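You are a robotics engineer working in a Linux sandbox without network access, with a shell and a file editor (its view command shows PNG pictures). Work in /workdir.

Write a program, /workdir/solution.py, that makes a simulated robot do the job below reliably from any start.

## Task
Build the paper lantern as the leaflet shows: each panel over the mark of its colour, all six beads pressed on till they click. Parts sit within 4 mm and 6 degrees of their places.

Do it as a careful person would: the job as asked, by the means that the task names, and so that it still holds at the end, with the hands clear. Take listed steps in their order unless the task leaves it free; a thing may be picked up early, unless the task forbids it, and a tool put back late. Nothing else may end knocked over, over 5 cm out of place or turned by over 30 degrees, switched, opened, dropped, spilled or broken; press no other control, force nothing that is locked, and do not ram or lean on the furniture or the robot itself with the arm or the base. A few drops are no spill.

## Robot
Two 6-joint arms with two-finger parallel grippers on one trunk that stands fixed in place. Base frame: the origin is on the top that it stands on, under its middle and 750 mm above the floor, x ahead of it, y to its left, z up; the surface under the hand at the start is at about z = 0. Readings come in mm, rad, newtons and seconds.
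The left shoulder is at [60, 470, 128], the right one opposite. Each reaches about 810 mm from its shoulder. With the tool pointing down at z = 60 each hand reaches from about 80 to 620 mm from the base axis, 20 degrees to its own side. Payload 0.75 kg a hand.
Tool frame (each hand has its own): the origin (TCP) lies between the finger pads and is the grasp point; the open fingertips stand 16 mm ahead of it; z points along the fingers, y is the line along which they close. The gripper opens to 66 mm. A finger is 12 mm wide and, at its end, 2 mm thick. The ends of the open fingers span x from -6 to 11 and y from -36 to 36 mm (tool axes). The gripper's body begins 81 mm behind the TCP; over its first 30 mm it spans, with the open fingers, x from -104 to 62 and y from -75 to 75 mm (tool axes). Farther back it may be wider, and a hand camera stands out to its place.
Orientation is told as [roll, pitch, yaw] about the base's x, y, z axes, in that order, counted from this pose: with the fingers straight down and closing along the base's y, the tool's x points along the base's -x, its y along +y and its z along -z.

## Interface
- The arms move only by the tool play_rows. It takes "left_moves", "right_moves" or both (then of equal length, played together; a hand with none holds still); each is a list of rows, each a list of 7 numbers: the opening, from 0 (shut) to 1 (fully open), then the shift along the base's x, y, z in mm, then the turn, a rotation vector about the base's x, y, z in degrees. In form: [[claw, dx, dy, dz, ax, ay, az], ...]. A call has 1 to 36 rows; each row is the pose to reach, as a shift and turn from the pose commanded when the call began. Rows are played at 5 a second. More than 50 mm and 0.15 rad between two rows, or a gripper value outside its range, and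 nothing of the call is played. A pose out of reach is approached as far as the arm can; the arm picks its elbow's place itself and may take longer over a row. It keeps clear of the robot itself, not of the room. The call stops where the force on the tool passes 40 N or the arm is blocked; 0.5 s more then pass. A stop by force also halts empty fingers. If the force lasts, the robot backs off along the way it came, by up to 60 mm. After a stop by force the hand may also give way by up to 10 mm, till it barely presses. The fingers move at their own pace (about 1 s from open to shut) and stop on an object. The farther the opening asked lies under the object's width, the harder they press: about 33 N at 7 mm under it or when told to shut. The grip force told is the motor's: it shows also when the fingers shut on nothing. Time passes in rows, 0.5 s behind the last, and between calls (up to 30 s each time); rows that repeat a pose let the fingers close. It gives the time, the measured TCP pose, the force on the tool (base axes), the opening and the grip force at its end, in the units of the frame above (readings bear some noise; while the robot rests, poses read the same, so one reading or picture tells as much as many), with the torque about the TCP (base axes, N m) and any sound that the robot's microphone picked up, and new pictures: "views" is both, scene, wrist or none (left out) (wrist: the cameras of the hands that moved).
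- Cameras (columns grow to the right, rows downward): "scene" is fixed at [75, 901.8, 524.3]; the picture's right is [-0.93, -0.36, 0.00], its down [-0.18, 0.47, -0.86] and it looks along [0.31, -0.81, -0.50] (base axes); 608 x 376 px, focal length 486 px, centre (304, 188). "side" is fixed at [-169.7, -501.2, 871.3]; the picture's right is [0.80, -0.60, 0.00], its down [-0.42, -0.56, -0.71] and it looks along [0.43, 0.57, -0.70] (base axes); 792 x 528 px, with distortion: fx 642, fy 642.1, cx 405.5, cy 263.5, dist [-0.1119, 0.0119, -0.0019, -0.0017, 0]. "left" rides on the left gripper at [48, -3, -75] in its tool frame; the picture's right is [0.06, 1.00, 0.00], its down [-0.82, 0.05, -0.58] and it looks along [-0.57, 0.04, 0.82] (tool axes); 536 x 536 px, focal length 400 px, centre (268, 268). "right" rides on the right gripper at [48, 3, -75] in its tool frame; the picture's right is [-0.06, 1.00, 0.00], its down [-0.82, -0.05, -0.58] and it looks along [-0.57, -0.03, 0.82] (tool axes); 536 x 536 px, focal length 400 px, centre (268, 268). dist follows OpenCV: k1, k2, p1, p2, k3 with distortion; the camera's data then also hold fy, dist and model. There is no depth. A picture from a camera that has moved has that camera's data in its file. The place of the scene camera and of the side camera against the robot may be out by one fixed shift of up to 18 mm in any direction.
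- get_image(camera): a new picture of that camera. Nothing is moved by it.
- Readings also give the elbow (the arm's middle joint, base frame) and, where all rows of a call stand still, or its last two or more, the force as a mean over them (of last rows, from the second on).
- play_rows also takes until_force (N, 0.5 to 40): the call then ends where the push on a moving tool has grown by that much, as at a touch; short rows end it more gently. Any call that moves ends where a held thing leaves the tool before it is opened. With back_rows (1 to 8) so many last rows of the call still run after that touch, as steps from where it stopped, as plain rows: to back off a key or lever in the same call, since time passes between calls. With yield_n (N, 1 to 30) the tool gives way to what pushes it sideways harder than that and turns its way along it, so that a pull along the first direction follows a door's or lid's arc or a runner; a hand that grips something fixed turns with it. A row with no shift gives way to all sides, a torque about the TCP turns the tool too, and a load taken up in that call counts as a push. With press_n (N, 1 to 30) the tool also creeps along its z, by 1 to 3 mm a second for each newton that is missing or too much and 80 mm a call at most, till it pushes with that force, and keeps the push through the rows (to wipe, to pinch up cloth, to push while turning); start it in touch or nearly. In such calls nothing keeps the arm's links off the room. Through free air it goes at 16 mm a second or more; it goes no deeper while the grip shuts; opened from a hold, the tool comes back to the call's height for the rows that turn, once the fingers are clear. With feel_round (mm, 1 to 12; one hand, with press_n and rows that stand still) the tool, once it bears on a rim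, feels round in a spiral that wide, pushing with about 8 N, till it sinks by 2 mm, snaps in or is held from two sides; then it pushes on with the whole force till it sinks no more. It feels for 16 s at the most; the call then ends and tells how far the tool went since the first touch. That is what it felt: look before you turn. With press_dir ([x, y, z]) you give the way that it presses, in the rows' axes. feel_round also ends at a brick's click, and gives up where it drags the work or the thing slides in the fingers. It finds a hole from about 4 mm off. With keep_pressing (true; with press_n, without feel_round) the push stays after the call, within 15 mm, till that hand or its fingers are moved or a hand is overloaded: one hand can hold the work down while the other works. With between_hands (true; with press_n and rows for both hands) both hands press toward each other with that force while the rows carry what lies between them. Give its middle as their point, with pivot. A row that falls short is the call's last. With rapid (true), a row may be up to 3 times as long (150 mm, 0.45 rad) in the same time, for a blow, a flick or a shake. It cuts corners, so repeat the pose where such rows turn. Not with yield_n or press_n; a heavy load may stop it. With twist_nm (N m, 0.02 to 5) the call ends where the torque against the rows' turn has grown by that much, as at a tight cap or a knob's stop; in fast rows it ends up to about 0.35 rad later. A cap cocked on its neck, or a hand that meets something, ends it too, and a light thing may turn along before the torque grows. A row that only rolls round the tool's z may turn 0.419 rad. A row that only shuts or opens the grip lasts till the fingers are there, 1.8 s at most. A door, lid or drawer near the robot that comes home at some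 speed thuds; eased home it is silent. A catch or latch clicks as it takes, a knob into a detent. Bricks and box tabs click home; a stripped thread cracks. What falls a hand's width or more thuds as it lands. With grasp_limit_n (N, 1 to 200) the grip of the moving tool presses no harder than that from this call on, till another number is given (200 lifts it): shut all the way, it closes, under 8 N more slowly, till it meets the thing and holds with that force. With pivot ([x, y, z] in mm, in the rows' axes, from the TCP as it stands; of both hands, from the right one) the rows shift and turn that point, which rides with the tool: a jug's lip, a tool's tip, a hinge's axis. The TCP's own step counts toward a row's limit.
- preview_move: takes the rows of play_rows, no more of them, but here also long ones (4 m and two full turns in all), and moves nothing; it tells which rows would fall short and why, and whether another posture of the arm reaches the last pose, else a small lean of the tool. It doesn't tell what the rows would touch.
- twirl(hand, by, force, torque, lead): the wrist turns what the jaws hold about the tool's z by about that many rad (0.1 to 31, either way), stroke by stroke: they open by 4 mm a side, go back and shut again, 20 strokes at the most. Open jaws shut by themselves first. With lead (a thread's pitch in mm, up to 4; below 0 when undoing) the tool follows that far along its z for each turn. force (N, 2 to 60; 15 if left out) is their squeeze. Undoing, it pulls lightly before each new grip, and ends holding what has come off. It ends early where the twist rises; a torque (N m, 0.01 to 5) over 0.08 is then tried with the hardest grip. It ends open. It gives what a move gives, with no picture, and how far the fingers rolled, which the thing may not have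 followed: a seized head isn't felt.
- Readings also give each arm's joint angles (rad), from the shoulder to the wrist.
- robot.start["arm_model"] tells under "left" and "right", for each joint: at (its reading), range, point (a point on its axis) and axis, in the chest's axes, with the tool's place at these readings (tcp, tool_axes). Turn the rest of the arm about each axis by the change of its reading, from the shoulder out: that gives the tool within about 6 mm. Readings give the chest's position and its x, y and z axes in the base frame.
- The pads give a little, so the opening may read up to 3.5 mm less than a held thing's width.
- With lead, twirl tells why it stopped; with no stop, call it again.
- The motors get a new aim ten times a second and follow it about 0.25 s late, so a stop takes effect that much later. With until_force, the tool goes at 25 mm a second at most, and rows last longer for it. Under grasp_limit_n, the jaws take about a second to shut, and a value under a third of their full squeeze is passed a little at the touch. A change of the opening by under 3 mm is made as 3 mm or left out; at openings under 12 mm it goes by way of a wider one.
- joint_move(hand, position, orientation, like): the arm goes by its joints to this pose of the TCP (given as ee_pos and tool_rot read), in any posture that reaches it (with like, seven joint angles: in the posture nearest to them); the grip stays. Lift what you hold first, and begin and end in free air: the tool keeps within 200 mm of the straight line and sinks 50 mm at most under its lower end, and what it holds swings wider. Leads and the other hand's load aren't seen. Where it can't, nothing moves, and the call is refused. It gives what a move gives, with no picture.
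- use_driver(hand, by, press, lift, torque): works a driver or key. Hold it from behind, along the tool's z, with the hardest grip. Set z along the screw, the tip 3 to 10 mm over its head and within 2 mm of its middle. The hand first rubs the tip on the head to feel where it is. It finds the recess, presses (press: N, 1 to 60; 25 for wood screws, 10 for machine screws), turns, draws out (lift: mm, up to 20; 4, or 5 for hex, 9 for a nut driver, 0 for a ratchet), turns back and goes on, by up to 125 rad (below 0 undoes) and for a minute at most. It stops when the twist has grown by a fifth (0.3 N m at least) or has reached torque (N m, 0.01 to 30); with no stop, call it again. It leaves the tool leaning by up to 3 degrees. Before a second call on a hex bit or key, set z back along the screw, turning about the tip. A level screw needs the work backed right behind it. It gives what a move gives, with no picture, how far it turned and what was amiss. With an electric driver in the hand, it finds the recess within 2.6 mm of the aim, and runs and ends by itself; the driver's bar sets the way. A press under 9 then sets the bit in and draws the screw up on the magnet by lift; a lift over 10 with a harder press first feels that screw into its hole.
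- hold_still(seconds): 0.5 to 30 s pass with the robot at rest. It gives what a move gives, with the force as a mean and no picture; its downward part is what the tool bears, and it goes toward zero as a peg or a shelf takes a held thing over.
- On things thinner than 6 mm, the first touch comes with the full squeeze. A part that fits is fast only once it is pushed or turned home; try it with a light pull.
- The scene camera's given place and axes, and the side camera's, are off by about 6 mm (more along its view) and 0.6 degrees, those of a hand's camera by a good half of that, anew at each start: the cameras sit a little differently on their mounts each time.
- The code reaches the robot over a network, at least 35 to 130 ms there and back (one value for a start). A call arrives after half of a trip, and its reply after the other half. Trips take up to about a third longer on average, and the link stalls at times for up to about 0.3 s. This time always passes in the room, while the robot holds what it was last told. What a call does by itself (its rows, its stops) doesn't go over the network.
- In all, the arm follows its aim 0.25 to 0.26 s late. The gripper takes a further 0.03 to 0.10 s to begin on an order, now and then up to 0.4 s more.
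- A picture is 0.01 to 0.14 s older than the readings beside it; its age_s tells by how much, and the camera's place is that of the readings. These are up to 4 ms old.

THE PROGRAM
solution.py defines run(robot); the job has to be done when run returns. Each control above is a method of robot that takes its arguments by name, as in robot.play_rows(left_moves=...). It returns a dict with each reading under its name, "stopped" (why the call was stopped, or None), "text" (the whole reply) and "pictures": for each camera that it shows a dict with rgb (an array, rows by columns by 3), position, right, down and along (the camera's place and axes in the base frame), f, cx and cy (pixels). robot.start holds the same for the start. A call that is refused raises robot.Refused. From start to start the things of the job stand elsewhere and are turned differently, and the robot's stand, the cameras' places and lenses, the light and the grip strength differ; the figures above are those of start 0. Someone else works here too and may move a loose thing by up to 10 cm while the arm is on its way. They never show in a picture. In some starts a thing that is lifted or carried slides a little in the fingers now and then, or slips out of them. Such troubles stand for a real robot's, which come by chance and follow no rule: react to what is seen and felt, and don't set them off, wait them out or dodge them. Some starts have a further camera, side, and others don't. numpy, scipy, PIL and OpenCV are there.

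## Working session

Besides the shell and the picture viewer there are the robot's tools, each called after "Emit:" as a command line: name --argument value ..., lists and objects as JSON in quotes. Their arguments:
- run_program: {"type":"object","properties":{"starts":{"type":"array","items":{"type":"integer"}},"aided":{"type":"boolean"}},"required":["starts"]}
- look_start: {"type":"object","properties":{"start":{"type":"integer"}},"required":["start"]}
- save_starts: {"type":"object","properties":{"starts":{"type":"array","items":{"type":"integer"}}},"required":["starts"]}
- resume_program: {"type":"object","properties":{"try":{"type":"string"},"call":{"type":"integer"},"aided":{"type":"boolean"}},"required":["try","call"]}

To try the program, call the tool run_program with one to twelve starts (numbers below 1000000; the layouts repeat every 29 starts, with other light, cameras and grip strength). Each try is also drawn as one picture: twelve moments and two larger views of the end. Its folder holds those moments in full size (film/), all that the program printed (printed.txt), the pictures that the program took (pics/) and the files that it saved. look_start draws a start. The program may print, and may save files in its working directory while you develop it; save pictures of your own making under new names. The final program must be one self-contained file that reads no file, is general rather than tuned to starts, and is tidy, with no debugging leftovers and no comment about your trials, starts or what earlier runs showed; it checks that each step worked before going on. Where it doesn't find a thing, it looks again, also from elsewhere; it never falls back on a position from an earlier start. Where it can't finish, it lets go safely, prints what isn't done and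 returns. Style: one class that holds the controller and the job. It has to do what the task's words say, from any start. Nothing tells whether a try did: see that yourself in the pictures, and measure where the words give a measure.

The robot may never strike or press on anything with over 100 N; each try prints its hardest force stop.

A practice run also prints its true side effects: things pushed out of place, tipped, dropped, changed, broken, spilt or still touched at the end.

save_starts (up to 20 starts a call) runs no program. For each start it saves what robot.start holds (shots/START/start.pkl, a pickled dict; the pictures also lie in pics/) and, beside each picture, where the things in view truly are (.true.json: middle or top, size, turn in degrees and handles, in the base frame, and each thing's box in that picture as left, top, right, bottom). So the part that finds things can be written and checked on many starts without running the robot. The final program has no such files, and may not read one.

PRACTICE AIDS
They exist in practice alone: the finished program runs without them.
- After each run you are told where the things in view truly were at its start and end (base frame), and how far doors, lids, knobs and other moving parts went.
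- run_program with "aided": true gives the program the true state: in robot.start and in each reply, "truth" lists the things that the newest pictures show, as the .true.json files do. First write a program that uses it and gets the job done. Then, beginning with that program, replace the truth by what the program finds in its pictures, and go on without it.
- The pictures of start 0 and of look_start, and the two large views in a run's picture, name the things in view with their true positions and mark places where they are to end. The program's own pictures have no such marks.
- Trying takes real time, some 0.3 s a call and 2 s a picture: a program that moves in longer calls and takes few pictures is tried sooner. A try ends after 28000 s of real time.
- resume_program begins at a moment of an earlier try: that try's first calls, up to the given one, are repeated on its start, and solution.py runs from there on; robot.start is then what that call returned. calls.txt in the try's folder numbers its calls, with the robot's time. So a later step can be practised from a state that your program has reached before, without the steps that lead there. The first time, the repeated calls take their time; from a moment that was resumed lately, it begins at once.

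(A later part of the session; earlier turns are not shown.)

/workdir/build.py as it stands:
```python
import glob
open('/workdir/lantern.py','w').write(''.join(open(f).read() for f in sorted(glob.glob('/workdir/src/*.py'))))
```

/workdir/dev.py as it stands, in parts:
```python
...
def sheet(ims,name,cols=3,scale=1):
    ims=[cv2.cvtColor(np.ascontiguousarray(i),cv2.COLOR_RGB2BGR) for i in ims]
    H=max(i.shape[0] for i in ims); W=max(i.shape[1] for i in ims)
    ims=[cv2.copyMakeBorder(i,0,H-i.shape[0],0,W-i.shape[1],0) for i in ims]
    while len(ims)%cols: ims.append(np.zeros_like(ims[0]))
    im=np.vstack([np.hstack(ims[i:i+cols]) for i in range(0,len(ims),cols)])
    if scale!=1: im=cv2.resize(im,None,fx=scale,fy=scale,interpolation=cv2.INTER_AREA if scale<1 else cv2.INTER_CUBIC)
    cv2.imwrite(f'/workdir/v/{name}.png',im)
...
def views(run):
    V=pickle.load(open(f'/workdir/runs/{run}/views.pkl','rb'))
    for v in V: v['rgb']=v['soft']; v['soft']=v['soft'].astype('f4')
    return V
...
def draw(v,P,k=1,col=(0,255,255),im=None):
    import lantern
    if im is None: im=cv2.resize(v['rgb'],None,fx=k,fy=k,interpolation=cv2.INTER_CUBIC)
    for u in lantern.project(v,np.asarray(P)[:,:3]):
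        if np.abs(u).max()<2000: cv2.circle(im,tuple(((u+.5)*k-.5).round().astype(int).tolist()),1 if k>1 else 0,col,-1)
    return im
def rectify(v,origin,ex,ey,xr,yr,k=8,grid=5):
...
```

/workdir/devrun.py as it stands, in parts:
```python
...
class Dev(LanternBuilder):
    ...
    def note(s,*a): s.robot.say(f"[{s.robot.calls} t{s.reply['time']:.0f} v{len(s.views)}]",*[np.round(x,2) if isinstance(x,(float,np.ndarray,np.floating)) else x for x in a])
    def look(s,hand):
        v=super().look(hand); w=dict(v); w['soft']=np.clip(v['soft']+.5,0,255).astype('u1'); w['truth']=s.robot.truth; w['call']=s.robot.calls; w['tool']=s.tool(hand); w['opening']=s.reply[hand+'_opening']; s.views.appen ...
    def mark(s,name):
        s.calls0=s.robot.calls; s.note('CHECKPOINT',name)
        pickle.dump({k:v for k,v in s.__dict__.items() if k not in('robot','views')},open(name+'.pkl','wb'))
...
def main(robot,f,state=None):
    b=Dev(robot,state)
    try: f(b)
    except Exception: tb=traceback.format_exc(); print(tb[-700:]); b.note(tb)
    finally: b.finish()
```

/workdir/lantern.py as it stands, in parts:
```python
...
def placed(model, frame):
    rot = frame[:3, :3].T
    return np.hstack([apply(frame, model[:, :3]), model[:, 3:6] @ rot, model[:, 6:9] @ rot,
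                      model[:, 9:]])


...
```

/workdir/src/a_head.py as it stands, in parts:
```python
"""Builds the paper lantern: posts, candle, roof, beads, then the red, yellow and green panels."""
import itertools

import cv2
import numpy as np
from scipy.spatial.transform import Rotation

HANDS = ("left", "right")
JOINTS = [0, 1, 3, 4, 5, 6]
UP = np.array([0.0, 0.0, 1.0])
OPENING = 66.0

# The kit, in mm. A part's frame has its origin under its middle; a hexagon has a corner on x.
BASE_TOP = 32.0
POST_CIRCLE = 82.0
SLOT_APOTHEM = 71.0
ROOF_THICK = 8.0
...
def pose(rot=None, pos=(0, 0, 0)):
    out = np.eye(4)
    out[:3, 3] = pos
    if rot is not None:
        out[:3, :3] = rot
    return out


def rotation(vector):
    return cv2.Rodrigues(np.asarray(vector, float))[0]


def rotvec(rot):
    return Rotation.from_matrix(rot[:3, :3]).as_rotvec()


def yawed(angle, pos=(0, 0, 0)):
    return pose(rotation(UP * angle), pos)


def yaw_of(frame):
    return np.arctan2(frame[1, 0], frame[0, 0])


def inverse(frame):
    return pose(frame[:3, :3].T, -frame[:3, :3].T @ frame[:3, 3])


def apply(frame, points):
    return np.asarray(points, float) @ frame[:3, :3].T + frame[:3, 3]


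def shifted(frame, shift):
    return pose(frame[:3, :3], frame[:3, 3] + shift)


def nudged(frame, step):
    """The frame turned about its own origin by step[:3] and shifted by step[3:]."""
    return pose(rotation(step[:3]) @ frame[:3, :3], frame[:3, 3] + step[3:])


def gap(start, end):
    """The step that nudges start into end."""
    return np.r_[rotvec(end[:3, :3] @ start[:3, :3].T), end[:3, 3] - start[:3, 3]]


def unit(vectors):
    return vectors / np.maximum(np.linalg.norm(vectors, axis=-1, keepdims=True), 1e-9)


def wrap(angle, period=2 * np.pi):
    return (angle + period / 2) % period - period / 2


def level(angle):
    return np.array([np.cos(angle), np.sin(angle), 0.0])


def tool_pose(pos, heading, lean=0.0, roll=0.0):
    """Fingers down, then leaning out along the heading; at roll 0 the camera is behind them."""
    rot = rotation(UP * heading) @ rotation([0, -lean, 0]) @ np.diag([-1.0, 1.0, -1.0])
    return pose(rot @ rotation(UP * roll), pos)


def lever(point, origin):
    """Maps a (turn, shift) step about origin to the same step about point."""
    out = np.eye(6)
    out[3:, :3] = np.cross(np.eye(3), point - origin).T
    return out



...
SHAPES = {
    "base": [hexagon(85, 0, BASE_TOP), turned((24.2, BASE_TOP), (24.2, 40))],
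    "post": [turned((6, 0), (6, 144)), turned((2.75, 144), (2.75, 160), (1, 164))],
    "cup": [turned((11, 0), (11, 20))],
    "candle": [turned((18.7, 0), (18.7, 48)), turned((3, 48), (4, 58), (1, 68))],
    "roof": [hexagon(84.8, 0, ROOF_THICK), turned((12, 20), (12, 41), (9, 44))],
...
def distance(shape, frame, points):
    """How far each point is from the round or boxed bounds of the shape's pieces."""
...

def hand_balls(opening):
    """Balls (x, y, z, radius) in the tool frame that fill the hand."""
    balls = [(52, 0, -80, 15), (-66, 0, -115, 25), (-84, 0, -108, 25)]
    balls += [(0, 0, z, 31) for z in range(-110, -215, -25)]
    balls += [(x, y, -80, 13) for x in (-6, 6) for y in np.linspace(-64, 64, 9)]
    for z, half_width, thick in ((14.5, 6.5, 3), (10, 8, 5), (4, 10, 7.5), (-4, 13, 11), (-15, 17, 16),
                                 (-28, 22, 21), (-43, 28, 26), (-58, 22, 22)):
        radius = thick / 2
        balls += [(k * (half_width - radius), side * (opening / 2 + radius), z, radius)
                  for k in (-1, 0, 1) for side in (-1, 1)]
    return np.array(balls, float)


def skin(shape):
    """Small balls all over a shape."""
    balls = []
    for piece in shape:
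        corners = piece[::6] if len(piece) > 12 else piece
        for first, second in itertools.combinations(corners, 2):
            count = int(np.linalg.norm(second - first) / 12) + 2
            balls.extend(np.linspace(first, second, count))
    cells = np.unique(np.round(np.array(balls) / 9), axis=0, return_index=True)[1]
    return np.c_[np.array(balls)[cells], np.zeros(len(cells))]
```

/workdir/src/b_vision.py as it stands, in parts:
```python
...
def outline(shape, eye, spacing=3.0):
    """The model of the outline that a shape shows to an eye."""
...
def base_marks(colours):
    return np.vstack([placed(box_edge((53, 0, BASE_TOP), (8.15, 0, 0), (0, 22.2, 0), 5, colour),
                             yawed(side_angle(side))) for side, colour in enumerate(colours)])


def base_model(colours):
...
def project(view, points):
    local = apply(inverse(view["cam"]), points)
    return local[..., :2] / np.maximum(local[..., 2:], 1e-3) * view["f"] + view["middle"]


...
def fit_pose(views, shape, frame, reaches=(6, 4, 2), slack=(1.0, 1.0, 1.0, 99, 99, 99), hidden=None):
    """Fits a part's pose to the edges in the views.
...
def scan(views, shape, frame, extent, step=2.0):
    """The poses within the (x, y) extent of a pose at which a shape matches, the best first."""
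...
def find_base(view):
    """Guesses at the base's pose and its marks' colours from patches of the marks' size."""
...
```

```bash
cd /workdir; cat > src/c_control.py <<'E'

class LanternBuilder:
    """The controller and the job. A RuntimeError says that the step under way has failed."""

    def __init__(self, robot):
        self.robot, self.reply = robot, robot.start
        chest = np.array(robot.start["chest position"], float)
        self.arms = []
        for name in ("left", "right"):
            model = robot.start["arm_model"][name]
            zero = np.array(model["at"])[JOINTS]
            self.arms.append(Record(
                name=name, zero=zero, q=zero, limits=np.array(model["range"])[JOINTS],
                axes=unit(np.array(model["axis"])[JOINTS]), points=np.array(model["point"])[JOINTS] + chest,
                home=pose(Rotation.from_matrix(np.transpose(model["tool_axes"])).as_matrix(),
                          model["tcp"] + chest),
                # What calibration finds: joint offsets and the stand's and the camera's true places.
                offsets=np.zeros(6), stand=np.eye(4), mount=np.eye(4), lens=None,
                # The command differs from the posture by a sag and by a lead within the dead band.
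                command=zero, sag=np.zeros(6), lead=np.zeros(6),
                claw=1.0, opening=OPENING, held=None, hold=None))
        self.left, self.right = self.arms
        self.read(robot.start)
        self.parts = [self.new_part("foot", pose(None, self.shoulder(arm) * (1, 1, 0))) for arm in self.arms]
        self.base, self.roof, self.colours = None, None, None
        self.sightings = []
        self.unknown = {"left", "middle", "right"}

    @staticmethod
    def new_part(kind, frame, colour=None):
        return Record(kind=kind, shape=SHAPES[kind], frame=frame, colour=colour, seat=None)

    # ------------------------------------------------------------ kinematics

    @staticmethod
    def chain(arm, q):
        """The tool's pose as the motors tell it, its Jacobian and the joints' places."""
        rot, shift = np.eye(3), np.zeros(3)
        axes, points = np.zeros((6, 3)), np.zeros((6, 3))
        for k, (axis, point, angle) in enumerate(zip(arm.axes, arm.points, q - arm.zero)):
            axes[k], points[k] = rot @ axis, rot @ point + shift
            rot = rot @ rotation(axis * angle)
            shift = points[k] - rot @ point
        frame = pose(rot, shift) @ arm.home
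        return frame, np.vstack([axes.T, np.cross(axes, frame[:3, 3] - points).T]), points

    def solve(self, arm, target, q):
        """The joint angles near q that read as this pose, or None."""
        for _ in range(25):
            frame, jacobian, _ = self.chain(arm, q)
            error = gap(frame, target) * (200, 200, 200, 1, 1, 1)
            if np.abs(error).max() < 0.01:
                return q
            jacobian[:3] *= 200
            step = np.linalg.solve(jacobian.T @ jacobian + 4 * np.eye(6), jacobian.T @ error)
            q = q + step * min(1.0, 0.5 / np.abs(step).max())
        return None

    def tool(self, arm, q=None):
        """Where the tool truly is."""
        return arm.stand @ self.chain(arm, (arm.q if q is None else q) + arm.offsets)[0]

    def camera(self, arm, q=None):
        return self.tool(arm, q) @ arm.lens @ arm.mount

    @staticmethod
    def shoulder(arm):
        return arm.points[1]

    def bearing(self, arm, pos):
        away = pos[:2] - self.shoulder(arm)[:2]
        return np.arctan2(away[1], away[0])

    def posture(self, arm, target, near=None, spare=1.0):
        """Joint angles that truly put the tool at the target, with some spare to all limits."""
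        wrist = target[:3, 3] - 200 * target[:3, 2]
        if np.linalg.norm(wrist - self.shoulder(arm)) > 602 - 10 * spare:
            return None
        if near is None:
            near = np.array([self.bearing(arm, wrist) * arm.axes[0, 2], 0.0, 1.6, 0.0, 1.5, 0.0])
            near[5] = rotvec(inverse(self.chain(arm, near)[0]) @ target)[2]
            near[5] *= np.sign(arm.axes[5] @ arm.home[:3, 2])
        q = self.solve(arm, inverse(arm.stand) @ target, near + arm.offsets)
        if q is None:
            return None
        q = q - arm.offsets
        q[5] = wrap(q[5])
        room = np.minimum(q - arm.limits[:, 0], arm.limits[:, 1] - q).min()
        return q if min(room, q[4] - 0.25, q[2] - 0.25) > 0.02 + 0.08 * spare else None

    def line(self, arm, target, start=None, step=12.0):
        """Postures along the straight way to the target, or None if it leaves the arm's reach."""
        q = arm.q if start is None else start
        first = self.tool(arm, q)
        way = gap(first, target)
        count = int(max(np.linalg.norm(way[3:]), np.linalg.norm(way[:3]) * 250) / step) + 1
        path = []
        for k in range(1, count + 1):
            before, q = q, self.posture(arm, nudged(first, way * k / count), q, spare=0.0)
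            if q is None or np.abs(q - before).max() > 1.0:
                return None
            path.append(q)
        return path

    def swing(self, arm, start, end, step=34.0):
        """Postures along the straight way in joint space."""
        frames = [self.chain(arm, q)[0] for q in np.linspace(start, end, 6)]
        speeds = np.array([gap(a, b) for a, b in zip(frames, frames[1:])]) * 5
        length = max(np.linalg.norm(speeds[:, 3:], axis=1).max(),
                     np.linalg.norm(speeds[:, :3], axis=1).max() * 320)
        return list(np.linspace(start, end, int(length / step) + 2)[1:])

    # ------------------------------------------------------------ keeping clear

    def balls(self, arm, q, opening=None, loaded=True):
        """Balls that fill the hand, what it holds and the forearm."""
        frame, _, joints = self.chain(arm, q + arm.offsets)
        balls = hand_balls(arm.opening if opening is None else opening)
        if loaded and arm.held:
            balls = np.vstack([balls, placed_balls(SKINS[arm.held.kind], arm.hold)])
        forearm = np.c_[np.linspace(joints[4], joints[2], 8), np.full(8, 30.0)]
        return placed_balls(np.vstack([placed_balls(balls, frame), forearm]), arm.stand)

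    def room(self, arm, balls, ignore=()):
        """The least distance from these balls to the table, the room, the parts and the other arm."""
        points, (x, y, z) = balls[:, :3], balls[:, :3].T
        free = np.minimum(z, np.maximum(520 - x, 0.7 * (z - 150 - np.maximum(x - 520, 0))))
        free = np.minimum(free, np.maximum(y + 300, z - 120))
        for area in self.unknown:
            low, high = AREAS[area]
            free = np.minimum(free, np.maximum(np.maximum(low - y, y - high), z - 175))
        low, high = points.min(0) - 200, points.max(0) + 200
        for part in self.parts:
            near = (low < part.frame[:3, 3]).all() and (part.frame[:3, 3] < high).all()
            if near and not any(part is other for other in (*ignore, self.left.held, self.right.held)):
                free = np.minimum(free, distance(part.shape, part.frame, points))
        other = self.right if arm is self.left else self.left
        theirs = self.balls(other, other.q, loaded=not any(other.held is part for part in ignore))
        theirs = theirs[((low + 100 < theirs[:, :3]) & (theirs[:, :3] < high - 100)).all(1)]
        if len(theirs):
            free = np.minimum(free, (cdist(points, theirs[:, :3]) - theirs[:, 3]).min(1))
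        return (free - balls[:, 3]).min()

    def is_clear(self, arm, path, margin):
        return all(self.room(arm, self.balls(arm, q)) >= margin for q in path[len(path) // 2::-1] + path)

    def route(self, arm, target, margin=20.0):
        """A clear way to the target: straight in joint space, or by raised ways off and on."""
        end = self.posture(arm, target)
        if end is None:
            return None
        margins = [min(margin, self.room(arm, self.balls(arm, q)) - 2) for q in (arm.q, end)]
        if margins[1] < 0:
            return None
        stems = ({}, {})

        def stem(which, lift, pull):
            if (lift, pull) not in stems[which]:
                q = (arm.q, end)[which]
                frame, path = self.tool(arm, q), [q]
                inward = -level(self.bearing(arm, frame[:3, 3]))
                for shift in (UP * min(lift, 40), UP * lift + pull * inward):
                    more = self.line(arm, shifted(frame, shift), path[-1], step=26.0)
                    path = path + more if more and self.is_clear(arm, more, margins[which]) else None
                    if path is None:
                        break
                stems[which][lift, pull] = path
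            return stems[which][lift, pull]

        ways = list(itertools.product((0, 40, 90, 150, 210), (0, 70, 140)))
        pairs = sorted(itertools.product(ways, ways), key=np.sum)
        for share in (1.0, 0.5):
            for off, on in pairs:
                first, last = stem(0, *off), stem(1, *on)
                if first and last:
                    middle = self.swing(arm, first[-1], last[-1])
                    fine = self.swing(arm, first[-1], last[-1], 17.0)
                    if self.is_clear(arm, fine[1:-2], margin * share):
                        return [q for q, before in zip(first[1:] + middle + last[-2::-1],
                                                       first + middle + last[-2::-1])
                                if np.abs(q - before).max() > 1e-4] or [end]
        return None

    # ------------------------------------------------------------ motion

    def read(self, reply):
        self.reply = reply
        for arm in self.arms:
            rot = Rotation.from_euler("xyz", reply[arm.name + "_tool_rot"]).as_matrix()
            frame = pose(rot @ np.diag([-1.0, 1.0, -1.0]), reply[arm.name + "_ee_pos"])
            angles = np.array(reply[arm.name + "_joint angles"])[JOINTS]
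            q = self.solve(arm, frame, angles)
            arm.q, arm.opening = angles if q is None else q, reply[arm.name + "_opening"]

    def send(self, arm, commands, **options):
        """Plays joint commands as rows; False if the robot stopped them."""
        for k in range(0, len(commands), 36):
            first, batch = self.chain(arm, arm.command)[0], commands[k:k + 36]
            steps = [gap(first, self.chain(arm, q)[0]) for q in batch]
            rows = [[arm.claw, *step[3:].tolist(), *np.degrees(step[:3]).tolist()] for step in steps]
            self.read(self.robot.play_rows(**{arm.name + "_moves": rows}, **options))
            arm.command = batch[-1]
            if self.reply["stopped"]:
                arm.command, arm.lead = arm.q + arm.sag, np.zeros(6)
                return False
        return True

    def follow(self, arm, path, touching=False, **options):
        """Takes the arm through these postures, leading each joint by its dead band."""
        before, commands = arm.q, []
        for q in path:
            arm.lead = np.clip(arm.lead + 6 * (q - before), -BAND, BAND)
            commands.append(q + arm.sag + arm.lead)
            before = q
        commands = self.swing(arm, arm.command, commands[0], 42.0) + commands[1:] + commands[-1:]
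        done = self.send(arm, commands, **options)
        if done and not touching:
            self.take_up_slack(arm)
        return done

    @staticmethod
    def take_up_slack(arm):
        arm.lead = np.clip(arm.command - arm.q - arm.sag, -BAND, BAND)
        arm.sag = arm.command - arm.q - arm.lead

    def go(self, arm, target):
        path = self.route(arm, target)
        if path is None:
            raise RuntimeError("no clear way")
        if not self.follow(arm, path):
            raise RuntimeError(f"stopped on the way: {self.reply['stopped']}")

    def slide(self, arm, target, step=12.0, **options):
        """Moves straight to the target."""
        path = self.line(arm, target, step=step)
        if path is None:
            raise RuntimeError("out of reach")
        return self.follow(arm, path, **options)

    def settle(self, arm, target, way, point=(0, 0, 0), within=0.6, tries=7):
        """Comes to the target along the way, again and again till the tool's point is on that line."""
        goal = self.posture(arm, target, arm.q, spare=0.0)
        back = self.posture(arm, shifted(target, -12 * way), arm.q, spare=0.0)
        if goal is None or back is None:
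            raise RuntimeError("out of reach")
        back = back - goal
        back = np.where(back < 0, -1, 1) * np.maximum(np.abs(back), 2.5 * BAND)
        command = goal + arm.sag - np.sign(back) * BAND
        for attempt in range(tries):
            self.send(arm, self.swing(arm, arm.command, command + back)
                      + [command + back * share for share in (1, 0.5, 0, 0)])
            error = apply(self.tool(arm), point) - apply(target, point)
            turn = np.linalg.norm(gap(self.tool(arm), target)[:3])
            miss = max(np.linalg.norm(np.cross(error, way)), abs(error @ way) / 3, 50 * turn)
            if miss < within * (1 + 0.12 * attempt):
                break
            command = command + (0.6 if attempt else 0.9) * np.clip(goal - arm.q, -0.03, 0.03)
        arm.lead = -np.sign(back) * BAND
        arm.sag = arm.command - arm.q - arm.lead
        return miss

    def grip(self, arm, width, **options):
        """Sets the fingers to this width and gives the opening that they came to."""
        arm.claw = float(np.clip(width / OPENING, 0, 1))
        self.send(arm, [arm.command] * 3, **options)
        return arm.opening

    # ------------------------------------------------------------ looking

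    def look(self, arm):
        picture = self.robot.get_image(camera=arm.name)["pictures"][arm.name]
        axes = np.c_[picture["right"], picture["down"], picture["along"]]
        frame = pose(Rotation.from_matrix(axes).as_matrix(), picture["position"])
        if arm.lens is None:
            arm.lens = inverse(self.chain(arm, arm.q)[0]) @ frame
        q = self.solve(arm, frame @ inverse(arm.lens), arm.q)
        if q is not None:
            arm.q = q
        view = {"arm": arm, "q": arm.q, "cam": self.camera(arm), "f": picture["f"],
                "middle": np.array([picture["cx"], picture["cy"]]) - 0.5,
                "soft": cv2.GaussianBlur(np.asarray(picture["rgb"], np.float32), (0, 0), 0.7)}
        view["free"] = np.zeros(view["soft"].shape[:2], np.uint8)
        view["free"][3:-3, 3:-3] = 1
        for side in (1, -1):
            finger = apply(self.tool(arm), (FINGER + (0, arm.opening / 2, 0)) * (1, side, 1))
            cv2.fillConvexPoly(view["free"], cv2.convexHull(project(view, finger).astype(np.int32)), 0)
        return view

    @staticmethod
    def viewpoint(arm, target, distance, heading, slant, roll=0.0, rise=0.12):
        """The tool's pose from which the camera sees the target slant rad off the vertical."""
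        ray = unit(arm.lens[:3, 2] - rise * arm.lens[:3, 1])
        frame = tool_pose((0, 0, 0), heading, slant - np.arccos(ray[2]))
        frame[:3, :3] = rotation(frame[:3, :3] @ ray * roll) @ frame[:3, :3]
        return shifted(frame, target - apply(frame, arm.lens[:3, 3] + ray * distance))

    def look_at(self, arm, target, distance, turn, slant, roll=0.0, rise=0.12):
        """A view of the target from about there (degrees; turn counts from the arm's bearing), or None."""
        target = np.asarray(target, float)
        heading = self.bearing(arm, target)
        for further, share, flatter in itertools.product((1, 1.25, 1.6, 0.8), (1, 0.5, 0), (0, 15, -15, 30, 45)):
            path = self.route(arm, self.viewpoint(arm, target, distance * further,
                                                  heading + np.radians(turn * share),
                                                  np.radians(slant + flatter), np.radians(roll), rise))
            if path is not None:
                if not self.follow(arm, path + path[-1:]):
                    raise RuntimeError(f"stopped on the way: {self.reply['stopped']}")
                return self.look(arm)
        return None

    # ------------------------------------------------------------ calibration

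    def calibrate(self):
        """Fits joint offsets, stands, camera mounts and the parts' poses to all sightings."""
        spread = np.r_[np.radians([0.4, 0.5, 0.5, 3, 3, 0.3]), np.radians([0.3, 0.3, 0.1]), 1, 1, 2,
                       np.radians([0.4, 0.4, 0.4]), 4, 4, 4]
        prior = 1 / np.r_[spread, spread, 1e-5, 1e-5, 1, 99, 99, 1e-3, 0.05, 0.05, 1, 99, 99, 20] ** 2
        for _ in range(4):
            state = [np.r_[arm.offsets, gap(np.eye(4), arm.stand), gap(np.eye(4), arm.mount)]
                     for arm in self.arms]
            normal, pull = np.diag(prior), -prior * np.r_[state[0], state[1], np.zeros(12)]
            for arm, q, part, seen, covariance in self.sightings:
                camera = self.camera(arm, q)
                measured = camera @ seen
                spin = np.kron(np.eye(2), camera[:3, :3])
                tool, jacobian, _ = self.chain(arm, q + arm.offsets)
                rows = np.zeros((6, 48))
                first, place = 0 if arm is self.left else 18, measured[:3, 3]
                rows[:, first:first + 18] = np.hstack([lever(place, tool[:3, 3]) @ jacobian,
                                                       lever(place, np.zeros(3)),
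                                                       lever(place, camera[:3, 3]) @ spin])
                first = 36 if part is self.base else 42
                rows[:, first:first + 6] = -np.eye(6)
                error = gap(measured, part.frame)
                weight = np.linalg.inv(spin @ covariance @ spin.T + np.diag([1e-6] * 3 + [0.12] * 3))
                weight /= 1 + error @ weight @ error / 40
                normal += rows.T @ weight @ rows
                pull += rows.T @ weight @ error
            step = np.linalg.solve(normal, pull)
            for arm, change in zip(self.arms, step[:36].reshape(2, 18)):
                arm.offsets = arm.offsets + change[:6]
                arm.stand = nudged(arm.stand, change[6:12])
                arm.mount = nudged(arm.mount, change[12:])
            for part, change in zip((self.base, self.roof), step[36:].reshape(2, 6)):
                if part:
                    part.frame = nudged(part.frame, change)

    def add_sighting(self, view, part, frame, information):
        spin = np.kron(np.eye(2), view["cam"][:3, :3])
        covariance = spin.T @ np.linalg.inv(information + 1e-6 * np.eye(6)) @ spin
        self.sightings.append((view["arm"], view["q"], part, inverse(view["cam"]) @ frame, covariance))
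        self.calibrate()

    def sight_base(self, view):
        """The base's pose in this view with the fit's information, or None."""
        guesses = [(self.base.frame, self.colours)] if self.base else []
        for frame, colours in itertools.chain(guesses, find_base(view)):
            frame = fit_pose([view], base_marks(colours), frame, (10, 6, 4))[0]
            frame, share, count, information = fit_pose([view], base_model(colours), frame, (3, 2))
            if share > 0.55 and count > 120:
                if not self.base:
                    self.base = self.new_part("base", yawed(yaw_of(frame), frame[:3, 3] * (1, 1, 0)))
                    self.colours = colours
                    self.parts.append(self.base)
                turns = [frame @ yawed(k * np.pi / 3) for k in range(6) if colours[k] == self.colours[0]]
                return min(turns, key=lambda turn: abs(gap(turn, self.base.frame)[2])), information
        return None
E
python3 - <<'E'
s=open('/workdir/src/a_head.py').read()
s=s.replace("import itertools\n","import itertools\nfrom types import SimpleNamespace as Record\n").replace("from scipy.spatial.transform","from scipy.spatial.distance import cdist\nfrom scipy.spatial.transform")
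s=s.replace('HANDS = ("left", "right")\n','').replace("OPENING = 66.0\n","""OPENING = 66.0
BAND = np.array([4.0, 10.0, 8.0, 3.5, 3.5, 4.0]) / 1000    # half the dead band of each joint, rad
FINGER = np.array([(7.5, -1, 17), (7.5, 3, 17), (-7.5, -1, 17), (17, 22, -30), (17, 70, -45),
                   (-15, 70, -55), (-15, -1, -55), (17, -1, -45)])    # what hides the hand camera's view
AREAS = {"left": (250, 900), "middle": (20, 250), "right": (-900, 20)}    # strips of the table, by y
""")
s=s.replace('''def skin(shape):''','''def placed_balls(balls, frame):
    return np.c_[apply(frame, balls[:, :3]), balls[:, 3]]


def skin(shape):''')
s=s.replace('''    balls = []
    for piece in shape:
        corners = piece[::6] if len(piece) > 12 else piece
        for first, second in itertools.combinations(corners, 2):
            count = int(np.linalg.norm(second - first) / 12) + 2
            balls.extend(np.linspace(first, second, count))
    cells = np.unique(np.round(np.array(balls) / 9), axis=0, return_index=True)[1]
    return np.c_[np.array(balls)[cells], np.zeros(len(cells))]
''','''    points = np.vstack([np.linspace(first, second, int(np.linalg.norm(second - first) / 12) + 2)
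                        for piece in shape
                        for first, second in itertools.combinations(piece[::6 if len(piece) > 12 else 1], 2)])
    cells = np.unique(np.floor(points / 13), axis=0, return_index=True)[1]
    return np.c_[points[cells], np.full(len(cells), 1.0)]


SKINS = {kind: skin(SHAPES[kind]) for kind in ("post", "candle", "roof", "bead", "panel")}
''')
s=s.replace('''def hand_balls(opening):
    """Balls (x, y, z, radius) in the tool frame that fill the hand."""''','''@functools.lru_cache
def hand_balls(opening):
    """Balls (x, y, z, radius) in the tool frame that fill the hand."""''').replace("import itertools\n","import functools\nimport itertools\n")
s=s.replace('''    return Rotation.from_matrix(rot[:3, :3]).as_rotvec()''','''    return cv2.Rodrigues(np.ascontiguousarray(rot[:3, :3]))[0][:, 0]''') if False else s
open('/workdir/src/a_head.py','w').write(s)
s=open('/workdir/src/c_control.py').read()
s=s.replace("hand_balls(arm.opening if opening is None else opening)","hand_balls(round(arm.opening if opening is None else opening))")
open('/workdir/src/c_control.py','w').write(s)
s=open('/workdir/devrun.py').read()
s=s.replace("""    def look(s,hand):
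        v=super().look(hand); w=dict(v); w['soft']=np.clip(v['soft']+.5,0,255).astype('u1'); w['truth']=s.robot.truth; w['call']=s.robot.calls; w['tool']=s.tool(hand); w['opening']=s.reply[hand+'_opening']; s.views.append(w); return v""",
"""    def look(s,arm):
        v=super().look(arm); w=dict(v); w['arm']=None; w['hand']=arm.name; w['soft']=np.clip(v['soft']+.5,0,255).astype('u1'); w['truth']=s.robot.truth; w['call']=s.robot.calls; w['tool']=s.tool(arm); w['opening']=arm.opening; w['parts']=[(p.kind,p.frame) for p in s.parts]; w['held']=[(a.held.kind,s.tool(a)@a.hold) for a in s.arms if a.held]; s.views.append(w); v['n']=len(s.views)-1; return v
    def truth(s,name): return [t for t in s.robot.truth or [] if name in t['name']]""")
open('/workdir/devrun.py','w').write(s)
E
python3 build.py
cat > solution.py <<'E'
import sys; sys.path.insert(0,'/workdir')
from devrun import *
def job(b):
    L,R=b.left,b.right
    for a in b.arms: b.send(a,[a.command]*2); b.look(a)
    c=np.array([260,160,20.])
    for d,t,s,r in ((400,0,15,0),(260,0,5,0),(250,60,25,40),(250,70,20,-30),(300,0,45,0),(250,-60,25,30),(260,-70,15,-50),(210,0,10,0),(330,-30,5,0)):
        t0=time.process_time(); v=b.look_at(L,c,d,t,s,r); t1=time.process_time(); g=b.sight_base(v)
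        if g: e=gap(g[0],b.base.frame); b.add_sighting(v,b.base,*g); c=apply(b.base.frame,(0,0,20)); b.note('base',e[3:],t1-t0,time.process_time()-t1); b.unknown.discard('middle')
    b.note(b.base.frame[:3,3],np.degrees(L.offsets),L.mount[:3,3])
    vs=[b.look_at(L,(435,430,80),d,t,s) for d,t,s in((330,0,35),(320,45,35),(320,-45,35))]
    F=scan(vs,SHAPES['post'],pose(None,(430,430,8)),(100,160)); G=[]
    for s,f in F[:14]:
        g,sh,n,_=fit_pose(vs,lambda e:outline(SHAPES['post'],e),f,(4,2),(.02,.02,.001,9,9,3)); b.note(s,g[:3,3],sh,n); G.append((sh,g))
    for sh,g in sorted(G,key=lambda x:-x[0]):
        P=[p for p in b.parts if p.kind=='post']
        if len(P)<6 and all(np.linalg.norm(p.frame[:3,3]-g[:3,3])>20 for p in P): b.parts+= [b.new_part('post',g),b.new_part('cup',g)]
    b.unknown.discard('left')
    b.mark('cal')
    post=min([p for p in b.parts if p.kind=='post'],key=lambda p:p.frame[0,3]+p.frame[1,3])
    v1=b.look_at(L,apply(post.frame,(0,0,110)),200,-30,45)
    p=post.frame[:3,3]; hd=b.bearing(L,p)
    b.go(L,tool_pose(p+UP*205,hd)); v2=b.look(L)
    for w in ([v1],[v2],[v1,v2]):
        g,sh,n,_=fit_pose(w,lambda e:outline(SHAPES['post'],e),post.frame,(8,4,2),(.02,.02,.001,9,9,3)); b.note('post',g[:3,3],apply(g,(0,0,136)),sh,n)
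    post.frame=g; G=tool_pose(apply(g,(0,0,136)),hd)
    b.grip(L,36)
    b.note('settle',b.settle(L,shifted(G,UP*12),-UP)); b.slide(L,G); b.note('at',gap(G,b.tool(L))[3:]); b.look(L)
    b.note('grip',b.grip(L,0),b.reply['left_grasp_force'],gap(G,b.tool(L))[3:])
    L.held=post; L.hold=inverse(b.tool(L))@post.frame
    b.slide(L,shifted(G,UP*60)); v=b.look(L); b.note(L.opening)
    b.mark('lifted')
    H=tool_pose((330,120,290),b.bearing(L,np.array([330,120.])))
    b.go(L,H); b.look(L)
    b.slide(R,shifted(b.tool(R),UP*80))
    for z in (0,70,140):
        b.look_at(R,apply(b.tool(L)@L.hold,(0,0,z)),170,0,85)
    b.mark('shown')
def run(robot): main(robot,job)
E
```

```text
(no output)
```

Emit:
run_program --starts '[0]' --aided true

```text
start 0: the program ran to its end; ended at 74 s after 49 calls; force stops 0; side effects: pl post5 is still touched; picture: runs/011_start0/film.png
truly, at the start (base frame, mm): lantern base middle [234.0, 203.0, 20.0], turned -173.0 degrees; bamboo post middle [470.0, 505.0, 90.0], turned -90.0 degrees; bamboo post middle [470.0, 430.0, 90.0], turned -90.0 degrees; bamboo post middle [470.0, 355.0, 90.0], turned -90.0 degrees; bamboo post middle [410.0, 505.0, 90.0], turned -90.0 degrees; bamboo post middle [410.0, 430.0, 90.0], turned -90.0 degrees; bamboo post middle [410.0, 355.0, 90.0], turned -90.0 degrees; battery candle middle [300.0, 439.0, 42.0], turned -79.0 degrees; lantern roof middle [239.0, -147.0, 30.0], turned 104.0 degrees; red lantern panel middle [468.0, -69.0, 84.0], turned -90.0 degrees; yellow lantern panel middle [422.0, -69.0, 84.0], turned -90.0 degrees; green lantern panel middle [376.0, -69.0, 84.0], turned -90.0 degrees; red lantern panel middle [422.0, -159.0, 84.0], turned -90.0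 degrees; yellow lantern panel middle [376.0, -159.0, 84.0], turned -90.0 degrees; green lantern panel middle [468.0, -159.0, 84.0], turned -90.0 degrees; gold bead middle [358.0, 330.0, 18.0], turned 153.0 degrees
truly, at the end (base frame, mm): lantern base middle [234.0, 203.0, 20.0], turned -173.0 degrees; bamboo post middle [470.0, 505.0, 90.0], turned -90.0 degrees; bamboo post middle [470.0, 430.0, 90.0], turned -90.0 degrees; bamboo post middle [470.0, 355.0, 90.0], turned -90.0 degrees; bamboo post middle [410.0, 505.0, 90.0], turned -90.0 degrees; bamboo post middle [410.0, 430.0, 90.0], turned -90.0 degrees; bamboo post middle [328.0, 120.0, 235.0], turned -124.0 degrees; battery candle middle [300.0, 439.0, 42.0], turned -79.0 degrees; lantern roof middle [239.0, -147.0, 30.0], turned 104.0 degrees; red lantern panel middle [468.0, -69.0, 84.0], turned -90.0 degrees; yellow lantern panel middle [422.0, -69.0, 84.0], turned -90.0 degrees; green lantern panel middle [376.0, -69.0, 84.0], turned -90.0 degrees; red lantern panel middle [422.0, -159.0, 84.0], turned -90.0 degrees; yellow lantern panel middle [376.0, -159.0, 84.0], turned -90.0 degrees; green lantern panel middle [468.0, -159.0, 84.0], turned -90.0 degrees; gold bead middle [358.0, 330.0, 18.0], turned 153.0 degrees
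```

```bash
cd /workdir; cut -c1-200 runs/011_start0/dbg.txt; python3 -c "
from dev import *
V=views('011_start0')
sheet([v['rgb'] for v in V[11:]],'s1',4,0.75)
"
```

```text
[6 t5 v3] base [0.   0.   5.28] 0.08 0.06
[8 t7 v4] base [ 0.06 -0.34  1.44] 0.06 0.06
[10 t10 v5] base [-0.78 -1.18 -0.47] 0.1 0.07
[12 t15 v6] base [1.14 1.64 0.37] 0.18 0.06
[14 t21 v7] base [ 0.02 -0.06  0.18] 0.32 0.07
[16 t24 v8] base [-0.34  0.02 -0.05] 0.12 0.06
[18 t26 v9] base [-0.27 -0.09  0.04] 0.07 0.09
[20 t28 v10] base [-0.02  0.17  0.5 ] 0.07 0.07
[22 t30 v11] base [-0.21  0.09 -0.08] 0.08 0.09
[22 t30 v11] [237.01 200.54  -0.  ] [-0.   -0.26  0.19  1.74 -1.64  0.11] [-1.58 -0.82 -3.86]
[28 t41 v14] 0.84 [473.25 350.34   7.86] 0.63 134
[28 t41 v14] 0.84 [412.87 350.76   9.27] 0.67 140
[28 t41 v14] 0.82 [473.5  349.96   8.09] 0.66 140
[28 t41 v14] 0.82 [414.08 426.29   7.96] 0.5 107
[28 t41 v14] 0.82 [414.22 500.45   8.34] 0.51 109
[28 t41 v14] 0.81 [473.84 499.81   7.79] 0.65 149
[28 t41 v14] 0.8 [473.62 424.59   7.98] 0.61 148
[28 t41 v14] 0.71 [416.07 347.6    9.05] 0.31 64
[28 t41 v14] 0.68 [494.17 505.17   6.97] 0.27 59
[28 t41 v14] 0.67 [486.62 514.41   7.33] 0.35 77
[28 t41 v14] 0.65 [494.45 342.77   4.67] 0.37 77
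[28 t41 v14] 0.64 [420.59 334.27   7.52] 0.27 50
[28 t41 v14] 0.63 [485.24 354.29   7.86] 0.27 56
[28 t41 v14] 0.62 [488.36 330.51   6.87] 0.33 71
[28 t41 v14] CHECKPOINT cal
[32 t47 v16] post [411.95 352.39   9.47] [412.31 352.18 145.47] 0.62 50
[32 t47 v16] post [411.23 351.54   8.68] [413.43 351.11 144.66] 0.72 28
[32 t47 v16] post [412.68 351.46   8.72] [413.46 351.07 144.72] 0.61 74
[35 t52 v16] settle 0.2
[36 t53 v16] at [ 1.41 -0.1   0.15]
[38 t54 v17] grip 10.5 33.1 [ 0.73  0.51 -1.25]
[40 t56 v18] 10.5
[40 t56 v18] CHECKPOINT lifted
[49 t74 v22] CHECKPOINT shown
[49 t74 v22] CHECKPOINT end
```

View /workdir/v/s1.png

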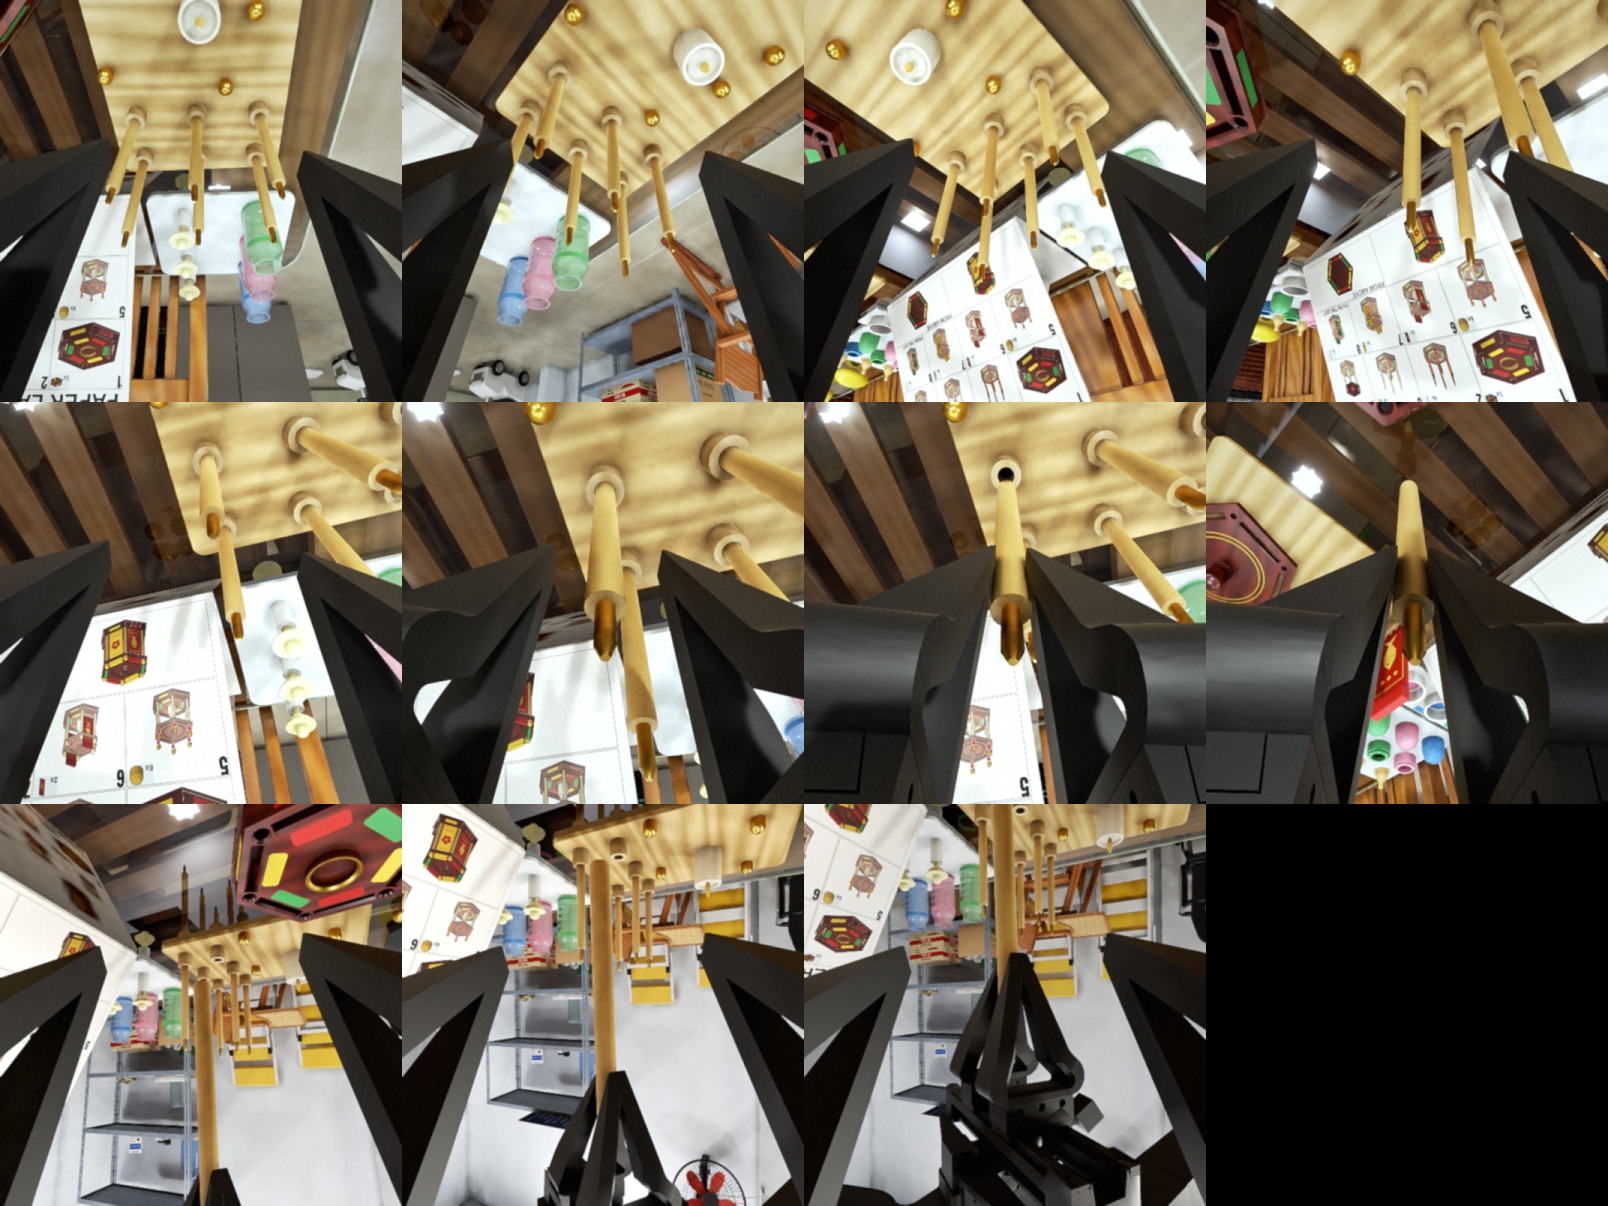

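```bash
cd /workdir; python3 - <<'E'
from dev import *
from lantern import *
V=views('011_start0')
v=V[18]; f=v['held'][0][1]; T=v['tool']
print(inverse(T)@f)
ims=[]
for i in (16,18):
    v=V[i]; f=v['held'][0][1] if v['held'] else [p for k,p in v['parts'] if k=='post' and np.linalg.norm(p[:3,3]-(412,351,8))<9][0]
    g,sh,n,_=fit_pose([v],lambda e:outline(SHAPES['post'],e),f,(8,4,2),(.02,.02,.001,9,9,3)); print(inverse(T if i==18 else v['tool'])@g,sh,n)
    im=draw(v,placed(outline(SHAPES['post'],apply(inverse(g),v['cam'][:3,3]),1.5),g),3)
    ims.append(im[240:1100,650:1000])
    e=unit((v['cam'][:3,3]-g[:3,3])*(1,1,0)); ims.append(rectify(v,g[:3,3],np.cross(UP,e),g[:3,2],(-12,12),(125,175),16,5))
v=V[19]; ims.append(cv2.resize(v['rgb'][215:290,245:295],None,fx=8,fy=8,interpolation=cv2.INTER_CUBIC))
sheet(ims,'s1',5,1)
E
```

```text
[[ -0.95   0.32  -0.     0.6 ]
 [  0.32   0.95  -0.    -0.21]
 [ -0.    -0.    -1.   134.75]
 [  0.     0.     0.     1.  ]]
[[ -0.95   0.32  -0.01   1.27]
 [  0.32   0.95  -0.    -0.04]
 [  0.01  -0.    -1.   136.94]
 [  0.     0.     0.     1.  ]] 0.7192982456140351 41
[[ -0.95   0.32   0.01  -3.88]
 [  0.32   0.95  -0.     0.14]
 [ -0.01   0.    -1.   137.01]
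 [  0.     0.     0.     1.  ]] 0.47619047619047616 20
```

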